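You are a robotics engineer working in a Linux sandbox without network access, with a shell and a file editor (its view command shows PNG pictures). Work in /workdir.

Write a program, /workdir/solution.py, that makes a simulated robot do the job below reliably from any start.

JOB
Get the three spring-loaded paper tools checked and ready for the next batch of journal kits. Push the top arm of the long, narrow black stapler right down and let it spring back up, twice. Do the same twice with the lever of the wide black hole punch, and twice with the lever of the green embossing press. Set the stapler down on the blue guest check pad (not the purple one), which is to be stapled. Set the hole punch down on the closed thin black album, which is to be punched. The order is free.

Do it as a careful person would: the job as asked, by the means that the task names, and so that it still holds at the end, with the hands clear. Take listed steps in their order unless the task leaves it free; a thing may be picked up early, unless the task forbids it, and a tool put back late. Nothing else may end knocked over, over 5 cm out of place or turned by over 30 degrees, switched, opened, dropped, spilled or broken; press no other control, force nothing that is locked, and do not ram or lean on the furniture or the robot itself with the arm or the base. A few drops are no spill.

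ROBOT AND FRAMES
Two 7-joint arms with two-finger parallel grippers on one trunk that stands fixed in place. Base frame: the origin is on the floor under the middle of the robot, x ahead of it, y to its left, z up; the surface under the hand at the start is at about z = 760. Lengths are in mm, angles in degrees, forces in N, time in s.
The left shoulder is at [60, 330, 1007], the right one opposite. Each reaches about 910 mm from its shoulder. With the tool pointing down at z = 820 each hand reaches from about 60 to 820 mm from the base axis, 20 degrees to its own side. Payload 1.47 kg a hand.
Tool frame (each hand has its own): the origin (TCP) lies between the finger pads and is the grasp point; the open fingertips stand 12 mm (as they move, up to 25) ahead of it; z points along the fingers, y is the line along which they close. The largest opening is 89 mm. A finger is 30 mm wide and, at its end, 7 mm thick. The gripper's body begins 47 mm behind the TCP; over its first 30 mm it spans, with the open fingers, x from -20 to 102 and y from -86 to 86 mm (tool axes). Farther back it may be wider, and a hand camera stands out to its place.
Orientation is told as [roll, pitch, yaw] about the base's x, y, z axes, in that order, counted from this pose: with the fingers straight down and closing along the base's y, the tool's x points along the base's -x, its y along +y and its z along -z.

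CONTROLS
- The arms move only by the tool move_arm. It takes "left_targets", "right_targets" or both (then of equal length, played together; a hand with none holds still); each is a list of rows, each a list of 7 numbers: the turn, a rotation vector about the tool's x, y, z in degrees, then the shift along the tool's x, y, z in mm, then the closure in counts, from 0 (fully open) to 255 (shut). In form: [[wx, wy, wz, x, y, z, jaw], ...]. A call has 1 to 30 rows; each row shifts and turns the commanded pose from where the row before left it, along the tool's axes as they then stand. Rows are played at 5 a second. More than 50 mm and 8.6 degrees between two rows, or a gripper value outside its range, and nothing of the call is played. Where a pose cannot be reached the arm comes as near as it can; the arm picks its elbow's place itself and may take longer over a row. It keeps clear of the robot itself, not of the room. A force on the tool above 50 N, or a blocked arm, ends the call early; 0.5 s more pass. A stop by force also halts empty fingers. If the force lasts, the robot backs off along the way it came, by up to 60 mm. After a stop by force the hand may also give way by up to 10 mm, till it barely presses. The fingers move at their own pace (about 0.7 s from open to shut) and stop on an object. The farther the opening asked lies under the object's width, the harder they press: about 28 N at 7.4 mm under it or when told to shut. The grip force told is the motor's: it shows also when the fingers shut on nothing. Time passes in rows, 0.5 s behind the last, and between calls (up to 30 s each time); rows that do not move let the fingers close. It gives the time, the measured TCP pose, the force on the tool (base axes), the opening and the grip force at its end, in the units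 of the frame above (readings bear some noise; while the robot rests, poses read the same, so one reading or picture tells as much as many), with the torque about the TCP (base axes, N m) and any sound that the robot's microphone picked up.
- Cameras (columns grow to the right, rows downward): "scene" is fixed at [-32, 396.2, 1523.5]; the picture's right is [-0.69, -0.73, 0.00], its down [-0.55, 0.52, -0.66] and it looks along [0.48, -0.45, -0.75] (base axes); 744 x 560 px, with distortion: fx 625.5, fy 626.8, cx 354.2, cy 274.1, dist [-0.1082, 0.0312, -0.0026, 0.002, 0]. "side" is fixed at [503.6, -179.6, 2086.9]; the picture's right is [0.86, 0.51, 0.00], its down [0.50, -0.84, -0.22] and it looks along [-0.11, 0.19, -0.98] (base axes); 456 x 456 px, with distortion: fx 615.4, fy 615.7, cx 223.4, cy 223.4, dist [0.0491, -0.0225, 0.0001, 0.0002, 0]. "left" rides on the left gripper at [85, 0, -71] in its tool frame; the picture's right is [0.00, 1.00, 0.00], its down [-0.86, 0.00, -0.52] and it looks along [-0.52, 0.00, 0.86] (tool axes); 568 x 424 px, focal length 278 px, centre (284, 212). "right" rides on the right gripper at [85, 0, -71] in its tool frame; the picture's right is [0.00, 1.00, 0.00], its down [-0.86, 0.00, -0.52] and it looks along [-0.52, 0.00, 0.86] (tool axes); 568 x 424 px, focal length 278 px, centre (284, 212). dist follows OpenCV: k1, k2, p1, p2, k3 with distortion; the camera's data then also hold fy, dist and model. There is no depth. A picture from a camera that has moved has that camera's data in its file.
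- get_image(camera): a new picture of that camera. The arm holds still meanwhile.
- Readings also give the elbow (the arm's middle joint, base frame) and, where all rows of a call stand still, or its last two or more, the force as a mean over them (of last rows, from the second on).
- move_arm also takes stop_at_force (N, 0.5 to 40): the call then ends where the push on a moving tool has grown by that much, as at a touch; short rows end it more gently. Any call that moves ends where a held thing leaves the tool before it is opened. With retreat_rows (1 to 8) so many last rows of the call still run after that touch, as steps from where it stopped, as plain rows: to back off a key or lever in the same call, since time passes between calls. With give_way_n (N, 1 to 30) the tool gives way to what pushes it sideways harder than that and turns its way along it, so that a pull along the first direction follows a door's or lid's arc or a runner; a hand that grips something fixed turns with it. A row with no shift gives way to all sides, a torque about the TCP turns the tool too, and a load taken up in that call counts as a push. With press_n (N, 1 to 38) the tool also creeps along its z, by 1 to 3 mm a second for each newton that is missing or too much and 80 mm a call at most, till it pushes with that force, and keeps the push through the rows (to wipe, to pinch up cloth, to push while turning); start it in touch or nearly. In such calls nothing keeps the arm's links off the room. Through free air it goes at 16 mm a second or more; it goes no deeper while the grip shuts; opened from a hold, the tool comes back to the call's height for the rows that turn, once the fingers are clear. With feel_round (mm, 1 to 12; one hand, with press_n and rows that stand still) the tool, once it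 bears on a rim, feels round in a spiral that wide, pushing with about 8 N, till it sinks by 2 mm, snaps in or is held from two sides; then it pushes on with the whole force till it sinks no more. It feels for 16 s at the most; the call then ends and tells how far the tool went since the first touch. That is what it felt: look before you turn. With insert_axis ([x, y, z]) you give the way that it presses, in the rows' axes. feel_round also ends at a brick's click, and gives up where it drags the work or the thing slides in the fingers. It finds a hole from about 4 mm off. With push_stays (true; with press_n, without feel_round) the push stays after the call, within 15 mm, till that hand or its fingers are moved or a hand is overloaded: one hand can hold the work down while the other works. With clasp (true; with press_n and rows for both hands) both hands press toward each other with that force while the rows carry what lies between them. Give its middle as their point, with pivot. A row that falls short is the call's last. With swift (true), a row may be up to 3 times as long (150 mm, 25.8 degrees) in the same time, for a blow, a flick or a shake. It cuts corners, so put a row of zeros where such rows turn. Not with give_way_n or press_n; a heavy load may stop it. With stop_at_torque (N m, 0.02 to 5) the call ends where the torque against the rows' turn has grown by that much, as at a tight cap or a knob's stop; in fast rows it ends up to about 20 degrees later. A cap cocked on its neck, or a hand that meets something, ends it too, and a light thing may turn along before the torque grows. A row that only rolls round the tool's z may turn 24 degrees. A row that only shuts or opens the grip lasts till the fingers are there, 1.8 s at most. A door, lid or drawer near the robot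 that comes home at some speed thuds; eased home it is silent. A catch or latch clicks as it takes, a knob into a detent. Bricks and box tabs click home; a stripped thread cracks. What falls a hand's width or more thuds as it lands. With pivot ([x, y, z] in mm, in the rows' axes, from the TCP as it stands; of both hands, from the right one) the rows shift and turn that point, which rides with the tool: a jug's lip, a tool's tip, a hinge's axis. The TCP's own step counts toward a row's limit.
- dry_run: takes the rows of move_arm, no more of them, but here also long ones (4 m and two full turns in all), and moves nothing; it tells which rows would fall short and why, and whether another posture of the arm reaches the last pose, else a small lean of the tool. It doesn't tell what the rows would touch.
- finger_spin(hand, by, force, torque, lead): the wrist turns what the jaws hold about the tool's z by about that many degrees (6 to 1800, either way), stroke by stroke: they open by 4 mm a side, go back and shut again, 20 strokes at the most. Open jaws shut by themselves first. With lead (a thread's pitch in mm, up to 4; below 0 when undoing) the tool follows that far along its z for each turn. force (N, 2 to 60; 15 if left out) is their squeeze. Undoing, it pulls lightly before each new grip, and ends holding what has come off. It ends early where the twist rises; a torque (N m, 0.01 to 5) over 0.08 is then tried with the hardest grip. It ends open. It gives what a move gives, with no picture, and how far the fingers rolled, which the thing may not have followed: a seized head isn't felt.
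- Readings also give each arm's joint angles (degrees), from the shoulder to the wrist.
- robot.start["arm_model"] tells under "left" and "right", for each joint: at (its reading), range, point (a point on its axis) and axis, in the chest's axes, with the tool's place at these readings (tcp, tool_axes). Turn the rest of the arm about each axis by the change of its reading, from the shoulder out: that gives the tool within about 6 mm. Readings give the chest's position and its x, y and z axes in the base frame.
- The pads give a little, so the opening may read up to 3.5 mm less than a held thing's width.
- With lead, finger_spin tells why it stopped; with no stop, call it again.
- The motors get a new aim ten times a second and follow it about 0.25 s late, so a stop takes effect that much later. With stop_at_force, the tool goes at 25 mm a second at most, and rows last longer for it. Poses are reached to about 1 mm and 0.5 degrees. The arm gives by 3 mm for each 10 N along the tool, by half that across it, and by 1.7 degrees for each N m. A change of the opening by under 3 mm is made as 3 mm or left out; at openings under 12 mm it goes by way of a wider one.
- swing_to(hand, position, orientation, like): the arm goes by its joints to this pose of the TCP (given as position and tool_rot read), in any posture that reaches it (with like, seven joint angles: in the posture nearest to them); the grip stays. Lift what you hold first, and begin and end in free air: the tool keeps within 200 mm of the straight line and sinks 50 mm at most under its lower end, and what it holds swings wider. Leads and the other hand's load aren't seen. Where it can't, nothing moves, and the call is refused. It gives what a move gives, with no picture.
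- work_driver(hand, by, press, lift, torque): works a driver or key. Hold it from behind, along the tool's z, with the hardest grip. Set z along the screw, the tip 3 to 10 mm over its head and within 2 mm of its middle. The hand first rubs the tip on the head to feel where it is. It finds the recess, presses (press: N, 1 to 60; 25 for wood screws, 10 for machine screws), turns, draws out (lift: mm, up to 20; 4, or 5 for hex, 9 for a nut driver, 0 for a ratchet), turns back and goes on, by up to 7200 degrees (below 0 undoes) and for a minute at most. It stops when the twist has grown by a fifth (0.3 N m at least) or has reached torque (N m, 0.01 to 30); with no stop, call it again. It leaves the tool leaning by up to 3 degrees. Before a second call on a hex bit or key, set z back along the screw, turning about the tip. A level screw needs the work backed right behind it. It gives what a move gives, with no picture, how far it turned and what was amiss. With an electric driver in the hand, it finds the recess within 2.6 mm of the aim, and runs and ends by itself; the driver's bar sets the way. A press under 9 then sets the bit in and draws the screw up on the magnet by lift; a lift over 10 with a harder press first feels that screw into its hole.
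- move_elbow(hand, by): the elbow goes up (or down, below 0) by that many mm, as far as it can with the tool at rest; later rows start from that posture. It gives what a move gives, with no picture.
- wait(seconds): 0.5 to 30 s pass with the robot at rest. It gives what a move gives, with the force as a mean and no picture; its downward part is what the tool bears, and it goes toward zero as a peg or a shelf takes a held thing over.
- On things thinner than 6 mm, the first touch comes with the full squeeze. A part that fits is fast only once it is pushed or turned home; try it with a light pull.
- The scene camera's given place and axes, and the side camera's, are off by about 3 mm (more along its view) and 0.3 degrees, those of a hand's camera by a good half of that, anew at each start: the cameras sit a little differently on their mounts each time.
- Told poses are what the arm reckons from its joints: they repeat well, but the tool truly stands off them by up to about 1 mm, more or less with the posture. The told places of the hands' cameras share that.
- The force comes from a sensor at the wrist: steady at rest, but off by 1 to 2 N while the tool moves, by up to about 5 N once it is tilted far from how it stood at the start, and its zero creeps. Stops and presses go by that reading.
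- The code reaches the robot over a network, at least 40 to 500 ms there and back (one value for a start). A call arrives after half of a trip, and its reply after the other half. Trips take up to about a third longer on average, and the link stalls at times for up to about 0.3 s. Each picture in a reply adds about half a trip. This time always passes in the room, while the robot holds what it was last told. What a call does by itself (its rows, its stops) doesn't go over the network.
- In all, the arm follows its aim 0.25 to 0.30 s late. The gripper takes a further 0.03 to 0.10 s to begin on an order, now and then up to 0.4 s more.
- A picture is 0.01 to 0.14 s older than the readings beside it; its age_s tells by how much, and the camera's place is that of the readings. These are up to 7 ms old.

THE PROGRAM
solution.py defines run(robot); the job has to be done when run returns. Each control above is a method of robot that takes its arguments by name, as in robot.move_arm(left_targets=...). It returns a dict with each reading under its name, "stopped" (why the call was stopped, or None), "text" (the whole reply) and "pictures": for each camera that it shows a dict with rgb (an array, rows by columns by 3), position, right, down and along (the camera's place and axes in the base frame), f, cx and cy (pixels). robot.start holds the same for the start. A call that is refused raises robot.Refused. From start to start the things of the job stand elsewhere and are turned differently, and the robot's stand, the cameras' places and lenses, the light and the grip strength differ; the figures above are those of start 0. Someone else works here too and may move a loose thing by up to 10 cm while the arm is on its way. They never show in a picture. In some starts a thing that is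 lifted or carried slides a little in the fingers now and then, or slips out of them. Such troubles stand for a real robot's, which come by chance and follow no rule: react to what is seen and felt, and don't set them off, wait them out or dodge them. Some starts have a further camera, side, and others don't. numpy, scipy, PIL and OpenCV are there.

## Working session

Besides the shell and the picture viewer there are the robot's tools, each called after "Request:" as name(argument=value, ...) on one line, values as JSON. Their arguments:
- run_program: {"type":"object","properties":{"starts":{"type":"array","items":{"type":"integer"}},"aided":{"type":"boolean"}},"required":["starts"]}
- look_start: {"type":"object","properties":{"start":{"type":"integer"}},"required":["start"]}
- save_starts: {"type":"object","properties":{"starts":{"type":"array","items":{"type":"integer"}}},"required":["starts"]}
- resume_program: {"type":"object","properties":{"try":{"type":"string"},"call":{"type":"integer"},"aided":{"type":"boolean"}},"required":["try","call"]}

Start 0 reads:
time_s: 0.0
left_position: [378.6, 266.5, 1067.1]
left_tool_rot: [0.0, 0.0, 0.0]
left_ft_force: [0.0, 0.0, 0.0]
left_wrist_torque: [0.0, 0.0, 0.0]
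left_width: 88.8
left_grip_force: 0.0
left_joint angles: [64.8, -41.1, -37.1, 127.1, -23.3, 87.9, -144.0]
left_elbow: [20.0, 489.0, 1255.1]
right_position: [377.0, -106.0, 1096.8]
right_tool_rot: [0.0, -0.1, 0.0]
right_ft_force: [0.0, 0.0, 0.0]
right_wrist_torque: [0.0, 0.0, 0.0]
right_width: 88.8
right_grip_force: 0.1
right_joint angles: [53.2, -18.0, -14.8, 113.3, -4.6, 84.1, -140.4]
right_elbow: [45.0, -371.9, 1300.9]
chest position: [-0.1, 0.1, 1007.0]
chest axes: [[1.0, -0.0002, 0.0], [0.0002, 1.0, 0.0], [0.0, 0.0, 1.0]]
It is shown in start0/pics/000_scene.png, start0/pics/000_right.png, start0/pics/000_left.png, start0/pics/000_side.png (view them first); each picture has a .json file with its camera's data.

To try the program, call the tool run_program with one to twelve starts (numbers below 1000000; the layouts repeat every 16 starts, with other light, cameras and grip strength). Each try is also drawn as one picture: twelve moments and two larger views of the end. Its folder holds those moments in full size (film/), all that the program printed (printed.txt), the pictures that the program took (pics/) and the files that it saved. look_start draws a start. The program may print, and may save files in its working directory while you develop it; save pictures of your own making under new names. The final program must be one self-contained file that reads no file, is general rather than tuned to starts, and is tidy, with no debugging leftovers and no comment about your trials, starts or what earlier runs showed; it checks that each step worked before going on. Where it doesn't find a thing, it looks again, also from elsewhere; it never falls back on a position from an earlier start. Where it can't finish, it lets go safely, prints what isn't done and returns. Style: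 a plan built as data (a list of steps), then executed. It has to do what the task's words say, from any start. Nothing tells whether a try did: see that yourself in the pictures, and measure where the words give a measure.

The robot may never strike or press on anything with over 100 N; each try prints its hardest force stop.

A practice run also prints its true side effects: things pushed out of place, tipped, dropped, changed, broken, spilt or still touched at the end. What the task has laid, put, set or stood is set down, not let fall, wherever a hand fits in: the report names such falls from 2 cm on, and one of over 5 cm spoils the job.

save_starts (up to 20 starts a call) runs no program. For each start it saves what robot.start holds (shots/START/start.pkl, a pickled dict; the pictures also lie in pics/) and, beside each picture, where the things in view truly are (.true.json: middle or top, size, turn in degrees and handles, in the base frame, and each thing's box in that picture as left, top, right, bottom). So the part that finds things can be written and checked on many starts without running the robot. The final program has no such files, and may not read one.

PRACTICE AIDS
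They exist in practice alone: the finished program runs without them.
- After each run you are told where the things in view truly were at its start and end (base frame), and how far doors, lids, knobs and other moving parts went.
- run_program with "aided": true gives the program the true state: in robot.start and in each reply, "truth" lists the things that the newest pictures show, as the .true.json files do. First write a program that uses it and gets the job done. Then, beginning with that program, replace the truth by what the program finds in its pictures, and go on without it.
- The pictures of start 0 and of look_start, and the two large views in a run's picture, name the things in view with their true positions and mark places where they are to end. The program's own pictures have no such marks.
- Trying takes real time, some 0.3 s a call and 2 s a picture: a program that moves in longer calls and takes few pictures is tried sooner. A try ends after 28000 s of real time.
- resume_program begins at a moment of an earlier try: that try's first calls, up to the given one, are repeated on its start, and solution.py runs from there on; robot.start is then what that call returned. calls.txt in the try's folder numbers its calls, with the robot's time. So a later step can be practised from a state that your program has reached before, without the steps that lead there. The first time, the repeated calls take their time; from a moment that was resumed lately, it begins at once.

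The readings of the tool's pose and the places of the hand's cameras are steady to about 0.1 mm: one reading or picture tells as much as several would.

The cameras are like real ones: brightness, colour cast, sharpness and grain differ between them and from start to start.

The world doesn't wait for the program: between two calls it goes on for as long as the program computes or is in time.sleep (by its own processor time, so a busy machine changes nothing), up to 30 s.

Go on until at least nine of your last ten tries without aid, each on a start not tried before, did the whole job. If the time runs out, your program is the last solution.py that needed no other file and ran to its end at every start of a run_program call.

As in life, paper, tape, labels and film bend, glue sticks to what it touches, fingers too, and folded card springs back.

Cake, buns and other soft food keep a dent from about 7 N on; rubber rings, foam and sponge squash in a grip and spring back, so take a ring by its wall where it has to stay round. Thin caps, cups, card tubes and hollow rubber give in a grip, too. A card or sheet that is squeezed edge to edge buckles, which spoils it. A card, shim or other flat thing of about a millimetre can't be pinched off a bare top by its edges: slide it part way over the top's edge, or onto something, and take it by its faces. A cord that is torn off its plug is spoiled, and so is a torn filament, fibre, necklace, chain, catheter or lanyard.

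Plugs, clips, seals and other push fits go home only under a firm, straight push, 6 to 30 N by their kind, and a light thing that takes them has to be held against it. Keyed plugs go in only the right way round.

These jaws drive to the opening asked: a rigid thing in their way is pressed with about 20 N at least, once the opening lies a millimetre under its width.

```bash
cd /workdir; ls -laR . | head -50; for f in start0/pics/*.json; do echo $f; cat $f; echo; done; nproc; free -g; python3 -c "import sys, cv2, numpy, scipy; print(sys.version, cv2.__version__, numpy.__version__, scipy.__version__)"; pip list 2>/dev/null
```

```text
.:
total 16
drwxr-xr-x  4 agent agent 4096 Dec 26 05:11 .
drwxr-xr-x 22 root  root  4096 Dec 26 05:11 ..
drwxr-xr-x  2 agent agent 4096 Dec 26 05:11 pics
drwxr-xr-x  3 agent agent 4096 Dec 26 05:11 start0

./pics:
total 8
drwxr-xr-x 2 agent agent 4096 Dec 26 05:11 .
drwxr-xr-x 4 agent agent 4096 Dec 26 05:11 ..

./start0:
total 12
drwxr-xr-x 3 agent agent 4096 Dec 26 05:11 .
drwxr-xr-x 4 agent agent 4096 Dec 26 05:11 ..
drwxr-xr-x 2 agent agent 4096 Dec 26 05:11 pics

./start0/pics:
total 1708
drwxr-xr-x 2 agent agent   4096 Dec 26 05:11 .
drwxr-xr-x 3 agent agent   4096 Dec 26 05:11 ..
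-rw-r--r-- 1 agent agent    194 Jan  1  1970 000_left.json
-rw-r--r-- 1 agent agent 372191 Jan  1  1970 000_left.png
-rw-r--r-- 1 agent agent    195 Jan  1  1970 000_right.json
-rw-r--r-- 1 agent agent 374642 Jan  1  1970 000_right.png
-rw-r--r-- 1 agent agent    272 Jan  1  1970 000_scene.json
-rw-r--r-- 1 agent agent 618489 Jan  1  1970 000_scene.png
-rw-r--r-- 1 agent agent    274 Jan  1  1970 000_side.json
-rw-r--r-- 1 agent agent 356298 Jan  1  1970 000_side.png
start0/pics/000_left.json
{"position": [294.3, 267.3, 1137.4], "right": [0.0014, 1.0, -0.0006], "down": [0.8568, -0.001, 0.5157], "along": [0.5157, -0.0012, -0.8568], "f": 277.9, "cx": 284.0, "cy": 212.0, "age_s": 0.039}
start0/pics/000_right.json
{"position": [291.4, -106.4, 1166.5], "right": [0.0014, 1.0, 0.0001], "down": [0.8557, -0.0012, 0.5175], "along": [0.5175, -0.0006, -0.8557], "f": 277.9, "cx": 284.0, "cy": 212.0, "age_s": 0.048}
start0/pics/000_scene.json
{"position": [-32.0, 396.2, 1523.5], "right": [-0.685, -0.7285, 0.0], "down": [-0.5499, 0.517, -0.656], "along": [0.4779, -0.4494, -0.7548], "f": 625.5, "cx": 354.2, "cy": 274.1, "fy": 626.8, "dist": [-0.1082, 0.0312, -0.0026, 0.002, 0], "model": "radial", "age_s": 0.032}
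start0/pics/000_side.json
{"position": [503.6, -179.6, 2086.9], "right": [0.8584, 0.5129, 0.0], "down": [0.5002, -0.8371, -0.2215], "along": [-0.1136, 0.1902, -0.9752], "f": 615.4, "cx": 223.4, "cy": 223.4, "fy": 615.7, "dist": [0.0491, -0.0225, 0.0001, 0.0002, 0], "model": "radial", "age_s": 0.023}
2
               total        used        free      shared  buff/cache   available
Mem:               3           0           3           0           0           3
Swap:              0           0           0
3.13.15 (main, Aug  5 2026, 12:25:43) [GCC 15.3.0] 4.12.0 2.3.5 1.16.1
```

View /workdir/start0/pics/000_scene.png

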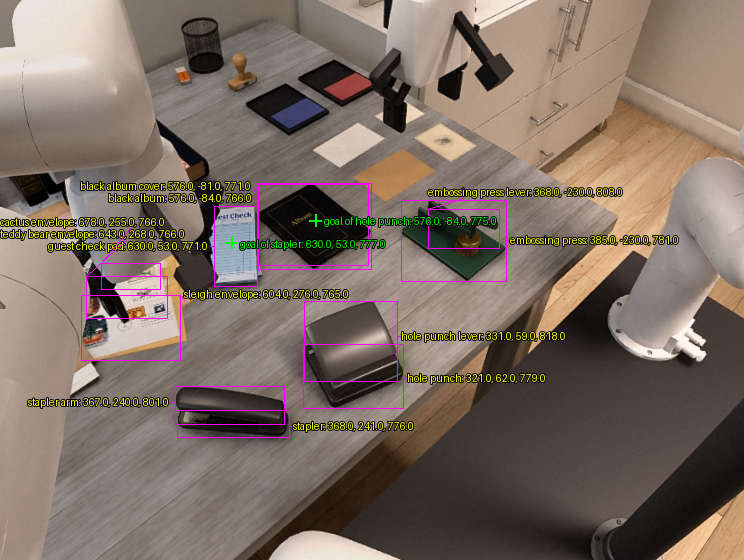

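View /workdir/start0/pics/000_right.png

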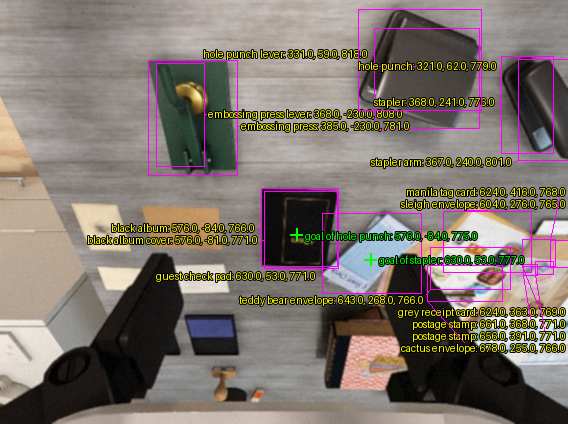

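View /workdir/start0/pics/000_left.png

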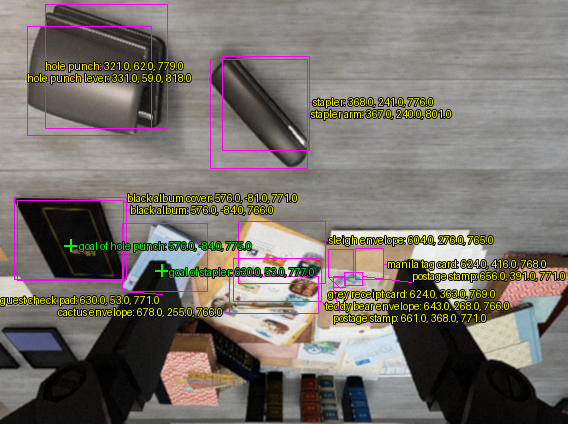

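View /workdir/start0/pics/000_side.png

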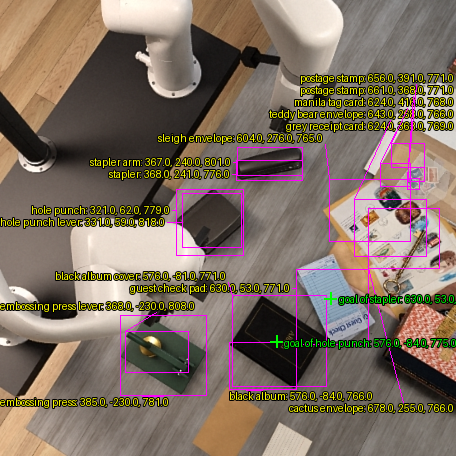

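Request:
save_starts(starts=[0,1,2,3,4,5,6,7,8,9,10,11,12,13,14,15])

```text
shots/0: start.pkl, pics/000_scene.true.json, pics/000_right.true.json, pics/000_left.true.json, pics/000_side.true.json
shots/1: start.pkl, pics/000_scene.true.json, pics/000_right.true.json, pics/000_left.true.json, pics/000_side.true.json
shots/2: start.pkl, pics/000_scene.true.json, pics/000_right.true.json, pics/000_left.true.json, pics/000_side.true.json
shots/3: start.pkl, pics/000_scene.true.json, pics/000_right.true.json, pics/000_left.true.json, pics/000_side.true.json
shots/4: start.pkl, pics/000_scene.true.json, pics/000_right.true.json, pics/000_left.true.json, pics/000_side.true.json
shots/5: start.pkl, pics/000_scene.true.json, pics/000_right.true.json, pics/000_left.true.json, pics/000_side.true.json
shots/6: start.pkl, pics/000_scene.true.json, pics/000_right.true.json, pics/000_left.true.json, pics/000_side.true.json
shots/7: start.pkl, pics/000_scene.true.json, pics/000_right.true.json, pics/000_left.true.json, pics/000_side.true.json
shots/8: start.pkl, pics/000_scene.true.json, pics/000_right.true.json, pics/000_left.true.json, pics/000_side.true.json
shots/9: start.pkl, pics/000_scene.true.json, pics/000_right.true.json, pics/000_left.true.json, pics/000_side.true.json
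shots/10: start.pkl, pics/000_scene.true.json, pics/000_right.true.json, pics/000_left.true.json, pics/000_side.true.json
shots/11: start.pkl, pics/000_scene.true.json, pics/000_right.true.json, pics/000_left.true.json, pics/000_side.true.json
shots/12: start.pkl, pics/000_scene.true.json, pics/000_right.true.json, pics/000_left.true.json, pics/000_side.true.json
shots/13: start.pkl, pics/000_scene.true.json, pics/000_right.true.json, pics/000_left.true.json, pics/000_side.true.json
shots/14: start.pkl, pics/000_scene.true.json, pics/000_right.true.json, pics/000_left.true.json, pics/000_side.true.json
shots/15: start.pkl, pics/000_scene.true.json, pics/000_right.true.json, pics/000_left.true.json, pics/000_side.true.json
```

```bash
cd /workdir; ls -R shots/0; cat shots/0/pics/000_scene.true.json; echo; python3 -c "
import pickle
d=pickle.load(open('shots/0/start.pkl','rb'))
for k,v in d.items():
    if k=='pictures':
        for c,p in v.items(): print(c,{a:(b.shape if hasattr(b,'shape') else b) for a,b in p.items()})
    else: print(k,repr(v))
"; python3 -c "import torch" ; python3 -c "import sklearn"; python3 -c "import matplotlib"; python3 -c "import numba"; which gcc g++ cc
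```

```text
shots/0:
pics
start.pkl

shots/0/pics:
000_left.json
000_left.png
000_left.true.json
000_right.json
000_right.png
000_right.true.json
000_scene.json
000_scene.png
000_scene.true.json
000_side.json
000_side.png
000_side.true.json
{"time_s": 0.0, "things": [{"name": "stapler arm", "centre": [367.0, 240.0, 801.0], "handles": [[398.0, 268.0, 816.0]], "moves": "turns", "axis": [-0.67, 0.74, 0.0], "pivot": [324.0, 201.0, 784.0], "now": -0.0, "shut_open": [0.0, 9.0], "box": [175, 386, 284, 424]}, {"name": "hole punch lever", "centre": [331.0, 59.0, 818.0], "handles": [[356.0, 51.0, 832.0]], "moves": "turns", "axis": [0.3, 0.96, 0.0], "pivot": [293.0, 70.0, 794.0], "now": -0.0, "shut_open": [0.0, 16.0], "box": [304, 301, 397, 381]}, {"name": "embossing press lever", "centre": [368.0, -230.0, 808.0], "handles": [[326.0, -230.0, 853.0]], "moves": "turns", "axis": [0.0, -1.0, 0.0], "pivot": [435.0, -230.0, 790.0], "now": -13.0, "shut_open": [-13.0, 0.0], "box": [428, 209, 499, 248]}, {"name": "stapler", "centre": [368.0, 241.0, 776.0], "size": [150.0, 38.0, 32.0], "yaw": -138.0, "tilt": 0, "foot_top_z": [760.0, 792.0], "box": [177, 410, 289, 437]}, {"name": "guest check pad", "centre": [630.0, 53.0, 771.0], "size": [85.0, 170.0, 6.0], "yaw": -126.0, "tilt": 1, "foot_top_z": [766.0, 775.0], "box": [214, 206, 257, 286]}, {"name": "hole punch", "centre": [321.0, 62.0, 779.0], "size": [115.0, 105.0, 38.0], "yaw": 73.0, "tilt": 0, "foot_top_z": [760.0, 798.0], "box": [303, 344, 403, 408]}, {"name": "black album", "centre": [576.0, -84.0, 766.0], "size": [125.0, 160.0, 12.0], "yaw": 88.0, "tilt": 0, "foot_top_z": [760.0, 772.0], "box": [258, 183, 371, 269]}, {"name": "embossing press", "centre": [385.0, -230.0, 781.0], "size": [100.0, 150.0, 42.0], "yaw": -90.0, "tilt": 0, "foot_top_z":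 [760.0, 802.0], "box": [401, 200, 506, 281]}, {"name": "sleigh envelope", "centre": [604.0, 276.0, 765.0], "size": [163.0, 80.0, 1.0], "yaw": -113.0, "tilt": 1, "foot_top_z": [763.0, 768.0], "box": [81, 295, 180, 360]}, {"name": "black album cover", "centre": [576.0, -81.0, 771.0], "handles": [[579.0, -23.0, 771.0]], "moves": "turns", "axis": [1.0, -0.04, 0.0], "pivot": [574.0, -140.0, 771.0], "now": -0.0, "shut_open": [0.0, 178.0], "box": [257, 184, 368, 265]}, {"name": "grey receipt card", "centre": [624.0, 363.0, 769.0], "size": [38.0, 68.0, 0.0], "yaw": -92.0, "tilt": 1, "foot_top_z": [768.0, 769.0]}, {"name": "teddy bear envelope", "centre": [643.0, 268.0, 766.0], "size": [165.0, 90.0, 1.0], "yaw": -113.0, "tilt": 2, "foot_top_z": [763.0, 768.0], "box": [86, 276, 167, 318]}, {"name": "manila tag card", "centre": [624.0, 416.0, 768.0], "size": [48.0, 66.0, 0.0], "yaw": -80.0, "tilt": 1, "foot_top_z": [767.0, 768.0]}, {"name": "postage stamp", "centre": [661.0, 368.0, 771.0], "size": [19.0, 23.0, 0.0], "yaw": -111.0, "tilt": 2, "foot_top_z": [771.0, 772.0]}, {"name": "postage stamp", "centre": [656.0, 391.0, 771.0], "size": [27.0, 23.0, 0.0], "yaw": -125.0, "tilt": 2, "foot_top_z": [770.0, 771.0]}, {"name": "cactus envelope", "centre": [678.0, 255.0, 766.0], "size": [165.0, 90.0, 1.0], "yaw": -114.0, "tilt": 2, "foot_top_z": [763.0, 768.0], "box": [101, 263, 160, 289]}]}
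stopped None
text 'time_s: 0.0\nleft_position: [378.6, 266.5, 1067.1]\nleft_tool_rot: [0.0, 0.0, 0.0]\nleft_ft_force: [0.0, 0.0, 0.0]\nleft_wrist_torque: [0.0, 0.0, 0.0]\nleft_width: 88.8\nleft_grip_force: 0.0\nleft_joint angles: [64.8, -41.1, -37.1, 127.1, -23.3, 87.9, -144.0]\nleft_elbow: [20.0, 489.0, 1255.1]\nright_position: [377.0, -106.0, 1096.8]\nright_tool_rot: [0.0, -0.1, 0.0]\nright_ft_force: [0.0, 0.0, 0.0]\nright_wrist_torque: [0.0, 0.0, 0.0]\nright_width: 88.8\nright_grip_force: 0.1\nright_joint angles: [53.2, -18.0, -14.8, 113.3, -4.6, 84.1, -140.4]\nright_elbow: [45.0, -371.9, 1300.9]\nchest position: [-0.1, 0.1, 1007.0]\nchest axes: [[1.0, -0.0002, 0.0], [0.0002, 1.0, 0.0], [0.0, 0.0, 1.0]]'
time_s 0.0
left_position [378.6, 266.5, 1067.1]
left_tool_rot [0.0, 0.0, 0.0]
left_ft_force [0.0, 0.0, 0.0]
left_wrist_torque [0.0, 0.0, 0.0]
left_width 88.8
left_grip_force 0.0
left_joint angles [64.8, -41.1, -37.1, 127.1, -23.3, 87.9, -144.0]
left_elbow [20.0, 489.0, 1255.1]
right_position [377.0, -106.0, 1096.8]
right_tool_rot [0.0, -0.1, 0.0]
right_ft_force [0.0, 0.0, 0.0]
right_wrist_torque [0.0, 0.0, 0.0]
right_width 88.8
right_grip_force 0.1
right_joint angles [53.2, -18.0, -14.8, 113.3, -4.6, 84.1, -140.4]
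right_elbow [45.0, -371.9, 1300.9]
chest position [-0.1, 0.1, 1007.0]
chest axes [[1.0, -0.0002, 0.0], [0.0002, 1.0, 0.0], [0.0, 0.0, 1.0]]
scene {'position': (3,), 'right': (3,), 'down': (3,), 'along': (3,), 'f': 625.5, 'cx': 354.2, 'cy': 274.1, 'fy': 626.8, 'dist': (5,), 'model': 'radial', 'age_s': 0.032, 'rgb': (560, 744, 3)}
right {'position': (3,), 'right': (3,), 'down': (3,), 'along': (3,), 'f': 277.9, 'cx': 284.0, 'cy': 212.0, 'age_s': 0.048, 'rgb': (424, 568, 3)}
left {'position': (3,), 'right': (3,), 'down': (3,), 'along': (3,), 'f': 277.9, 'cx': 284.0, 'cy': 212.0, 'age_s': 0.039, 'rgb': (424, 568, 3)}
side {'position': (3,), 'right': (3,), 'down': (3,), 'along': (3,), 'f': 615.4, 'cx': 223.4, 'cy': 223.4, 'fy': 615.7, 'dist': (5,), 'model': 'radial', 'age_s': 0.023, 'rgb': (456, 456, 3)}
arm_model {'left': {'at': [64.79, -41.06, -37.11, 127.07, -23.34, 87.93, -144.0], 'range': [[-175.0, 175.0], [-116.0, 118.0], [-175.0, 175.0], [-3.0, 181.0], [-175.0, 175.0], [-95.0, 178.0], [-175.0, 175.0]], 'point': [[60.0, 330.0, 0.0], [60.0, 330.0, 0.0], [-22.0, 504.1, 220.9], [20.1, 489.1, 248.4], [317.2, 311.2, 307.0], [317.2, 311.2, 307.0], [378.7, 266.6, 209.9]], 'axis': [[0.0, 0.0, -1.0], [0.9048, 0.4259, 0.0], [0.2797, -0.5943, -0.754], [0.5278, 0.7512, -0.3963], [-0.8085, 0.5873, 0.0366], [0.5877, 0.8091, -0.0005], [0.0007, 0.0001, 1.0]], 'slides': [False, False, False, False, False, False, False], 'tcp': [378.5, 266.6, 60.1], 'tool_axes': [[-1.0, -0.0002, 0.0007], [-0.0002, 1.0, -0.0001], [-0.0007, -0.0001, -1.0]]}, 'right': {'at': [53.25, -18.01, -14.82, 113.28, -4.57, 84.09, -140.43], 'range': [[-175.0, 175.0], [-116.0, 118.0], [-175.0, 175.0], [-3.0, 181.0], [-175.0, 175.0], [-95.0, 178.0], [-175.0, 175.0]], 'point': [[60.0, -330.0, 0.0], [60.0, -330.0, 0.0], [5.8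, -402.6, 278.7], [45.4, -371.9, 294.3], [318.0, -154.6, 336.5], [318.0, -154.6, 336.5], [376.7, -106.1, 239.6]], 'axis': [[0.0, 0.0, 1.0], [-0.8012, 0.5984, 0.0], [-0.185, -0.2477, 0.951], [-0.629, 0.7734, 0.0791], [0.7667, 0.6339, -0.1014], [-0.6372, 0.7707, -0.0002], [0.0013, 0.0008, -1.0]], 'slides': [False, False, False, False, False, False, False], 'tcp': [376.9, -105.9, 89.8], 'tool_axes': [[-1.0, -0.0003, -0.0013], [-0.0003, 1.0, 0.0008], [0.0013, 0.0008, -1.0]]}}Traceback (most recent call last):
  File "<string>", line 1, in <module>
    import torch
ModuleNotFoundError: No module named 'torch'
Traceback (most recent call last):
  File "<string>", line 1, in <module>
    import sklearn
ModuleNotFoundError: No module named 'sklearn'
Traceback (most recent call last):
  File "<string>", line 1, in <module>
    import matplotlib
ModuleNotFoundError: No module named 'matplotlib'
Traceback (most recent call last):
  File "<string>", line 1, in <module>
    import numba
ModuleNotFoundError: No module named 'numba'
which: no gcc in (/usr/local/sbin:/usr/local/bin:/usr/sbin:/usr/bin:/sbin:/bin)
which: no g++ in (/usr/local/sbin:/usr/local/bin:/usr/sbin:/usr/bin:/sbin:/bin)
which: no cc in (/usr/local/sbin:/usr/local/bin:/usr/sbin:/usr/bin:/sbin:/bin)
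```

```bash
cd /workdir; mkdir -p dev view; cat > dev/common.py <<'E'
import pickle, json, glob, os, numpy as np, cv2
def load(s):
    d=pickle.load(open(f'/workdir/shots/{s}/start.pkl','rb'))
    T={}
    for f in sorted(glob.glob(f'/workdir/shots/{s}/pics/*.true.json')):
        for t in json.load(open(f))['things']:
            T.setdefault(t['name'],t)
    return d,T
def save(name,rgb):
    cv2.imwrite(f'/workdir/view/{name}.png',np.ascontiguousarray(rgb[...,::-1]))
def tile(ims,cols):
    h=max(i.shape[0] for i in ims); w=max(i.shape[1] for i in ims)
    rows=(len(ims)+cols-1)//cols
    out=np.zeros((rows*h,cols*w,3),np.uint8)
    for k,i in enumerate(ims):
        out[(k//cols)*h:(k//cols)*h+i.shape[0],(k%cols)*w:(k%cols)*w+i.shape[1]]=i
    return out
E
python3 - <<'E'
import sys; sys.path.insert(0,'dev')
from common import *
for s in range(16):
    d,T=load(s)
    print('==',s,list(d['pictures']),d['left_position'],d['left_tool_rot'],d['right_position'],d['right_tool_rot'],d['chest position'],d['pictures']['scene']['position'],d['pictures']['left']['f'],d['pictures']['left']['rgb'].shape)
    for n in ['stapler','hole punch','embossing press','guest check pad','black album']:
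        t=T.get(n)
        print('  ',n,t and (t['centre'],t['size'],t['yaw'],t['tilt'],t['foot_top_z']))
    print('   others',[n for n in T if not any(n.startswith(k) for k in ['stapler','hole p','emboss','black album'])])
for g in range(4):
    ims=[]
    for s in range(4*g,4*g+4):
        d,T=load(s); im=d['pictures']['scene']['rgb'].copy(); cv2.putText(im,str(s),(5,25),0,1,(255,255,0),2); ims.append(im)
    save(f'scenes{g}',tile(ims,2))
E
```

```text
== 0 ['scene', 'right', 'left', 'side'] [378.6, 266.5, 1067.1] [0.0, 0.0, 0.0] [377.0, -106.0, 1096.8] [0.0, -0.1, 0.0] [-0.1, 0.1, 1007.0] [ -32.   396.2 1523.5] 277.9 (424, 568, 3)
   stapler ([368.0, 241.0, 776.0], [150.0, 38.0, 32.0], -138.0, 0, [760.0, 792.0])
   hole punch ([321.0, 62.0, 779.0], [115.0, 105.0, 38.0], 73.0, 0, [760.0, 798.0])
   embossing press ([385.0, -230.0, 781.0], [100.0, 150.0, 42.0], -90.0, 0, [760.0, 802.0])
   guest check pad ([630.0, 53.0, 771.0], [85.0, 170.0, 6.0], -126.0, 1, [766.0, 775.0])
   black album ([576.0, -84.0, 766.0], [125.0, 160.0, 12.0], 88.0, 0, [760.0, 772.0])
   others ['guest check pad', 'sleigh envelope', 'grey receipt card', 'teddy bear envelope', 'manila tag card', 'postage stamp', 'cactus envelope']
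== 1 ['scene', 'right', 'left', 'side'] [455.0, 85.1, 1044.6] [0.1, 0.0, 0.0] [405.0, -223.9, 1069.1] [-0.1, 0.0, 0.0] [0.1, -0.1, 1006.8] [1041.1  812.9 1587.9] 277.9 (424, 568, 3)
   stapler ([636.0, 114.0, 776.0], [150.0, 38.0, 32.0], 156.0, 0, [760.0, 792.0])
   hole punch ([497.0, -195.0, 779.0], [115.0, 105.0, 38.0], -73.0, 0, [760.0, 798.0])
   embossing press ([585.0, -330.0, 781.0], [100.0, 150.0, 42.0], -90.0, 0, [760.0, 802.0])
   guest check pad ([830.0, -47.0, 771.0], [85.0, 170.0, 6.0], -126.0, 1, [766.0, 775.0])
   black album ([776.0, -184.0, 766.0], [125.0, 160.0, 12.0], 88.0, 0, [760.0, 772.0])
   others ['guest check pad']
== 2 ['scene', 'right', 'left', 'side'] [405.2, 222.8, 1076.3] [0.1, 0.0, -0.3] [452.0, -101.5, 1047.5] [0.0, 0.0, -0.1] [0.1, 0.0, 1007.0] [ 785.7 1023.8 1748. ] 277.9 (424, 568, 3)
   stapler ([359.0, 226.0, 776.0], [150.0, 38.0, 32.0], -126.0, 0, [760.0, 792.0])
   hole punch ([352.0, 73.0, 779.0], [115.0, 105.0, 38.0], 10.0, 0, [760.0, 798.0])
   embossing press ([435.0, -180.0, 781.0], [100.0, 150.0, 42.0], -90.0, 0, [760.0, 802.0])
   guest check pad ([680.0, 103.0, 771.0], [85.0, 170.0, 6.0], -126.0, 1, [766.0, 775.0])
   black album ([812.0, -72.0, 766.0], [125.0, 160.0, 12.0], -79.0, 0, [760.0, 772.0])
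   others ['guest check pad', 'kraft backing card', 'top check of the blue pad', 'sleigh envelope', 'top check of the purple pad', 'teddy bear envelope', 'order card', 'framed journal card']
== 3 ['scene', 'right', 'left', 'side'] [462.5, 653.5, 1064.7] [0.0, -0.1, 0.0] [362.5, -147.5, 1132.0] [0.0, 0.0, 0.0] [0.1, 0.0, 1007.0] [1252.4  404.3 1723.8] 277.9 (424, 568, 3)
   stapler ([622.0, 61.0, 776.0], [150.0, 38.0, 32.0], 132.0, 0, [760.0, 792.0])
   hole punch ([472.0, -81.0, 779.0], [115.0, 105.0, 38.0], 165.0, 0, [760.0, 798.0])
   embossing press ([585.0, -230.0, 781.0], [100.0, 150.0, 42.0], -90.0, 0, [760.0, 802.0])
   guest check pad ([830.0, 53.0, 771.0], [85.0, 170.0, 6.0], -126.0, 1, [766.0, 775.0])
   black album ([879.0, -123.0, 766.0], [125.0, 160.0, 12.0], 79.0, 0, [760.0, 772.0])
   others ['guest check pad']
== 4 ['scene', 'right', 'left', 'side'] [427.8, 174.3, 1050.7] [0.0, 0.1, -0.1] [395.1, -241.0, 1084.2] [0.0, 0.0, -0.1] [-0.2, -0.0, 1006.9] [ 942.4   46.6 1614.8] 277.9 (424, 568, 3)
   stapler ([324.0, 112.0, 776.0], [150.0, 38.0, 32.0], 35.0, 0, [760.0, 792.0])
   hole punch ([400.0, -69.0, 779.0], [115.0, 105.0, 38.0], -166.0, 0, [760.0, 798.0])
   embossing press ([435.0, -230.0, 781.0], [100.0, 150.0, 42.0], -90.0, 0, [760.0, 802.0])
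   guest check pad ([680.0, 53.0, 771.0], [85.0, 170.0, 6.0], -126.0, 1, [766.0, 775.0])
   black album ([626.0, -84.0, 766.0], [125.0, 160.0, 12.0], 88.0, 0, [760.0, 772.0])
   others ['guest check pad', 'sleigh envelope', 'top check of the blue pad', 'top check of the purple pad', 'kraft backing card', 'teddy bear envelope', 'grey receipt card', 'cactus envelope']
== 5 ['scene', 'right', 'left', 'side'] [369.0, 130.9, 1099.4] [0.0, 0.0, 0.0] [369.4, -129.9, 1101.4] [0.0, 0.0, 0.0] [-0.1, 0.0, 1007.0] [ 904.8 -481.3 1549.8] 277.9 (424, 568, 3)
   stapler ([339.0, 269.0, 776.0], [150.0, 38.0, 32.0], 28.0, 0, [760.0, 792.0])
   hole punch ([422.0, -28.0, 779.0], [115.0, 105.0, 38.0], 155.0, 0, [760.0, 798.0])
   embossing press ([435.0, -330.0, 781.0], [100.0, 150.0, 42.0], -90.0, 0, [760.0, 802.0])
   guest check pad ([680.0, -47.0, 771.0], [85.0, 170.0, 6.0], -126.0, 1, [766.0, 775.0])
   black album ([637.0, -216.0, 766.0], [125.0, 160.0, 12.0], 87.0, 0, [760.0, 772.0])
   others ['guest check pad', 'sleigh envelope']
== 6 ['scene', 'right', 'left', 'side'] [448.6, 218.7, 1058.2] [0.0, 0.0, -0.1] [415.3, -204.1, 1049.4] [0.0, -0.1, 0.0] [-0.0, 0.1, 1007.0] [ 979.8 -487.8 1456.8] 277.9 (424, 568, 3)
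   stapler ([500.0, 188.0, 776.0], [150.0, 38.0, 32.0], 94.0, 0, [760.0, 792.0])
   hole punch ([374.0, 33.0, 779.0], [115.0, 105.0, 38.0], 66.0, 0, [760.0, 798.0])
   embossing press ([485.0, -330.0, 781.0], [100.0, 150.0, 42.0], -90.0, 0, [760.0, 802.0])
   guest check pad ([730.0, -47.0, 771.0], [85.0, 170.0, 6.0], -126.0, 1, [766.0, 775.0])
   black album ([676.0, -184.0, 766.0], [125.0, 160.0, 12.0], 88.0, 0, [760.0, 772.0])
   others ['guest check pad', 'sleigh envelope', 'grey receipt card', 'manila tag card', 'teddy bear envelope', 'postage stamp', 'kraft backing card']
== 7 ['scene', 'right', 'left', 'side'] [415.6, 203.7, 1058.7] [0.0, 0.0, 0.0] [350.8, -174.0, 1129.2] [0.0, 0.0, 0.1] [-0.1, -0.0, 1007.0] [ 734.9  644.5 1362.5] 277.9 (424, 568, 3)
   stapler ([559.0, 130.0, 776.0], [150.0, 38.0, 32.0], -95.0, 0, [760.0, 792.0])
   hole punch ([393.0, 42.0, 779.0], [115.0, 105.0, 38.0], -178.0, 0, [760.0, 798.0])
   embossing press ([485.0, -280.0, 781.0], [100.0, 150.0, 42.0], -90.0, 0, [760.0, 802.0])
   guest check pad ([730.0, 3.0, 771.0], [85.0, 170.0, 6.0], -126.0, 1, [766.0, 775.0])
   black album ([676.0, -134.0, 766.0], [125.0, 160.0, 12.0], 88.0, 0, [760.0, 772.0])
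   others ['guest check pad', 'sleigh envelope', 'grey receipt card', 'teddy bear envelope']
== 8 ['scene', 'right', 'left', 'side'] [342.0, 190.6, 1126.2] [0.0, 0.0, 0.0] [440.7, -141.3, 1047.2] [0.0, 0.0, 0.0] [-0.2, 0.1, 1007.2] [ 705.3 -432.9 1608.5] 277.9 (424, 568, 3)
   stapler ([570.0, 337.0, 776.0], [150.0, 38.0, 32.0], 151.0, 0, [760.0, 792.0])
   hole punch ([439.0, 117.0, 779.0], [115.0, 105.0, 38.0], -166.0, 0, [760.0, 798.0])
   embossing press ([535.0, -230.0, 781.0], [100.0, 150.0, 42.0], -90.0, 0, [760.0, 802.0])
   guest check pad ([780.0, 53.0, 771.0], [85.0, 170.0, 6.0], -126.0, 1, [766.0, 775.0])
   black album ([726.0, -84.0, 766.0], [125.0, 160.0, 12.0], 88.0, 0, [760.0, 772.0])
   others ['guest check pad', 'kraft backing card']
== 9 ['scene', 'right', 'left', 'side'] [366.7, 282.5, 1115.8] [0.0, 0.1, 0.1] [378.0, -101.7, 1089.1] [0.0, 0.0, 0.0] [0.1, 0.1, 1007.0] [ 909.3  570.  1614.6] 277.9 (424, 568, 3)
   stapler ([569.0, 427.0, 776.0], [150.0, 38.0, 32.0], 76.0, 0, [760.0, 792.0])
   hole punch ([446.0, 125.0, 779.0], [115.0, 105.0, 38.0], 28.0, 0, [760.0, 798.0])
   embossing press ([535.0, -180.0, 781.0], [100.0, 150.0, 42.0], -90.0, 0, [760.0, 802.0])
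   guest check pad ([780.0, 103.0, 771.0], [85.0, 170.0, 6.0], -126.0, 1, [766.0, 775.0])
   black album ([726.0, -34.0, 766.0], [125.0, 160.0, 12.0], 88.0, 0, [760.0, 772.0])
   others ['guest check pad']
== 10 ['scene', 'right', 'left', 'side'] [368.0, 280.8, 1105.1] [-0.1, 0.0, 0.1] [381.6, -86.0, 1058.6] [0.0, 0.0, 0.0] [0.0, -0.0, 1006.8] [ 959.4  512.5 1647.3] 277.9 (424, 568, 3)
   stapler ([437.0, 421.0, 776.0], [150.0, 38.0, 32.0], 95.0, 0, [760.0, 792.0])
   hole punch ([487.0, 134.0, 779.0], [115.0, 105.0, 38.0], -13.0, 0, [760.0, 798.0])
   embossing press ([485.0, -180.0, 781.0], [100.0, 150.0, 42.0], -90.0, 0, [760.0, 802.0])
   guest check pad ([730.0, 103.0, 771.0], [85.0, 170.0, 6.0], -126.0, 1, [766.0, 775.0])
   black album ([718.0, -75.0, 766.0], [125.0, 160.0, 12.0], 92.0, 0, [760.0, 772.0])
   others ['guest check pad', 'kraft backing card']
== 11 ['scene', 'right', 'left', 'side'] [407.3, 220.1, 1099.7] [-0.1, 0.1, 0.1] [385.4, -68.5, 1061.8] [0.0, -0.1, 0.0] [-0.0, 0.1, 1006.9] [ 973.   538.1 1515. ] 277.9 (424, 568, 3)
   stapler ([412.0, 378.0, 776.0], [150.0, 38.0, 32.0], -35.0, 0, [760.0, 792.0])
   hole punch ([465.0, -28.0, 779.0], [115.0, 105.0, 38.0], -83.0, 0, [760.0, 798.0])
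   embossing press ([435.0, -230.0, 781.0], [100.0, 150.0, 42.0], -90.0, 0, [760.0, 802.0])
   guest check pad ([680.0, 53.0, 771.0], [85.0, 170.0, 6.0], -126.0, 1, [766.0, 775.0])
   black album ([626.0, -84.0, 766.0], [125.0, 160.0, 12.0], 88.0, 0, [760.0, 772.0])
   others ['guest check pad', 'sleigh envelope', 'top check of the blue pad', 'top check of the purple pad', 'kraft backing card', 'teddy bear envelope', 'grey receipt card']
== 12 ['scene', 'right', 'left', 'side'] [376.8, 106.8, 1074.9] [0.0, 0.0, -0.1] [405.4, -222.8, 1045.2] [-0.1, 0.0, 0.0] [-0.1, 0.1, 1006.9] [1107.1  -61.1 1581.1] 277.9 (424, 568, 3)
   stapler ([373.0, 153.0, 776.0], [150.0, 38.0, 32.0], -114.0, 0, [760.0, 792.0])
   hole punch ([483.0, -117.0, 779.0], [115.0, 105.0, 38.0], 20.0, 0, [760.0, 798.0])
   embossing press ([485.0, -330.0, 781.0], [100.0, 150.0, 42.0], -90.0, 0, [760.0, 802.0])
   guest check pad ([730.0, -47.0, 771.0], [85.0, 170.0, 6.0], -126.0, 1, [766.0, 775.0])
   black album ([652.0, -230.0, 766.0], [125.0, 160.0, 12.0], -180.0, 0, [760.0, 772.0])
   others ['guest check pad', 'kraft backing card']
== 13 ['scene', 'right', 'left', 'side'] [442.1, 136.7, 1052.0] [0.0, 0.0, 0.0] [407.9, -218.5, 1067.1] [0.0, 0.0, -0.1] [-0.1, -0.0, 1007.1] [1074.9  195.9 1544.2] 277.9 (424, 568, 3)
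   stapler ([510.0, 138.0, 776.0], [150.0, 38.0, 32.0], 140.0, 0, [760.0, 792.0])
   hole punch ([441.0, -42.0, 779.0], [115.0, 105.0, 38.0], 22.0, 0, [760.0, 798.0])
   embossing press ([535.0, -230.0, 781.0], [100.0, 150.0, 42.0], -90.0, 0, [760.0, 802.0])
   guest check pad ([780.0, 53.0, 771.0], [85.0, 170.0, 6.0], -126.0, 1, [766.0, 775.0])
   black album ([726.0, -84.0, 766.0], [125.0, 160.0, 12.0], 88.0, 0, [760.0, 772.0])
   others ['guest check pad', 'top check of the blue pad', 'sleigh envelope', 'kraft backing card']
== 14 ['scene', 'right', 'left', 'side'] [330.3, 324.2, 1129.6] [0.0, 0.0, 0.0] [386.8, -59.2, 1103.1] [0.0, 0.1, 0.0] [-0.0, -0.0, 1007.0] [1073.   436.2 1694.6] 277.9 (424, 568, 3)
   stapler ([520.0, 448.0, 776.0], [150.0, 38.0, 32.0], -41.0, 0, [760.0, 792.0])
   hole punch ([528.0, 278.0, 779.0], [115.0, 105.0, 38.0], 153.0, 0, [760.0, 798.0])
   embossing press ([535.0, -130.0, 781.0], [100.0, 150.0, 42.0], -90.0, 0, [760.0, 802.0])
   guest check pad ([780.0, 153.0, 771.0], [85.0, 170.0, 6.0], -126.0, 1, [766.0, 775.0])
   black album ([805.0, -30.0, 766.0], [125.0, 160.0, 12.0], 108.0, 0, [760.0, 772.0])
   others ['guest check pad']
== 15 ['scene', 'right', 'left', 'side'] [379.3, 97.3, 1060.7] [0.0, -0.1, -0.1] [353.1, -168.8, 1129.0] [-0.1, -0.1, 0.1] [-0.0, 0.2, 1006.9] [ 809.2  462.2 1563.2] 277.9 (424, 568, 3)
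   stapler ([391.0, 125.0, 776.0], [150.0, 38.0, 32.0], -67.0, 0, [760.0, 792.0])
   hole punch ([408.0, -79.0, 779.0], [115.0, 105.0, 38.0], -146.0, 0, [760.0, 798.0])
   embossing press ([385.0, -230.0, 781.0], [100.0, 150.0, 42.0], -90.0, 0, [760.0, 802.0])
   guest check pad ([630.0, 53.0, 771.0], [85.0, 170.0, 6.0], -126.0, 1, [766.0, 775.0])
   black album ([670.0, -134.0, 766.0], [125.0, 160.0, 12.0], 83.0, 0, [760.0, 772.0])
   others ['guest check pad', 'top check of the blue pad', 'top check of the purple pad', 'sleigh envelope', 'teddy bear envelope', 'coffee dyed paper', 'kraft backing card', 'cactus envelope']
```

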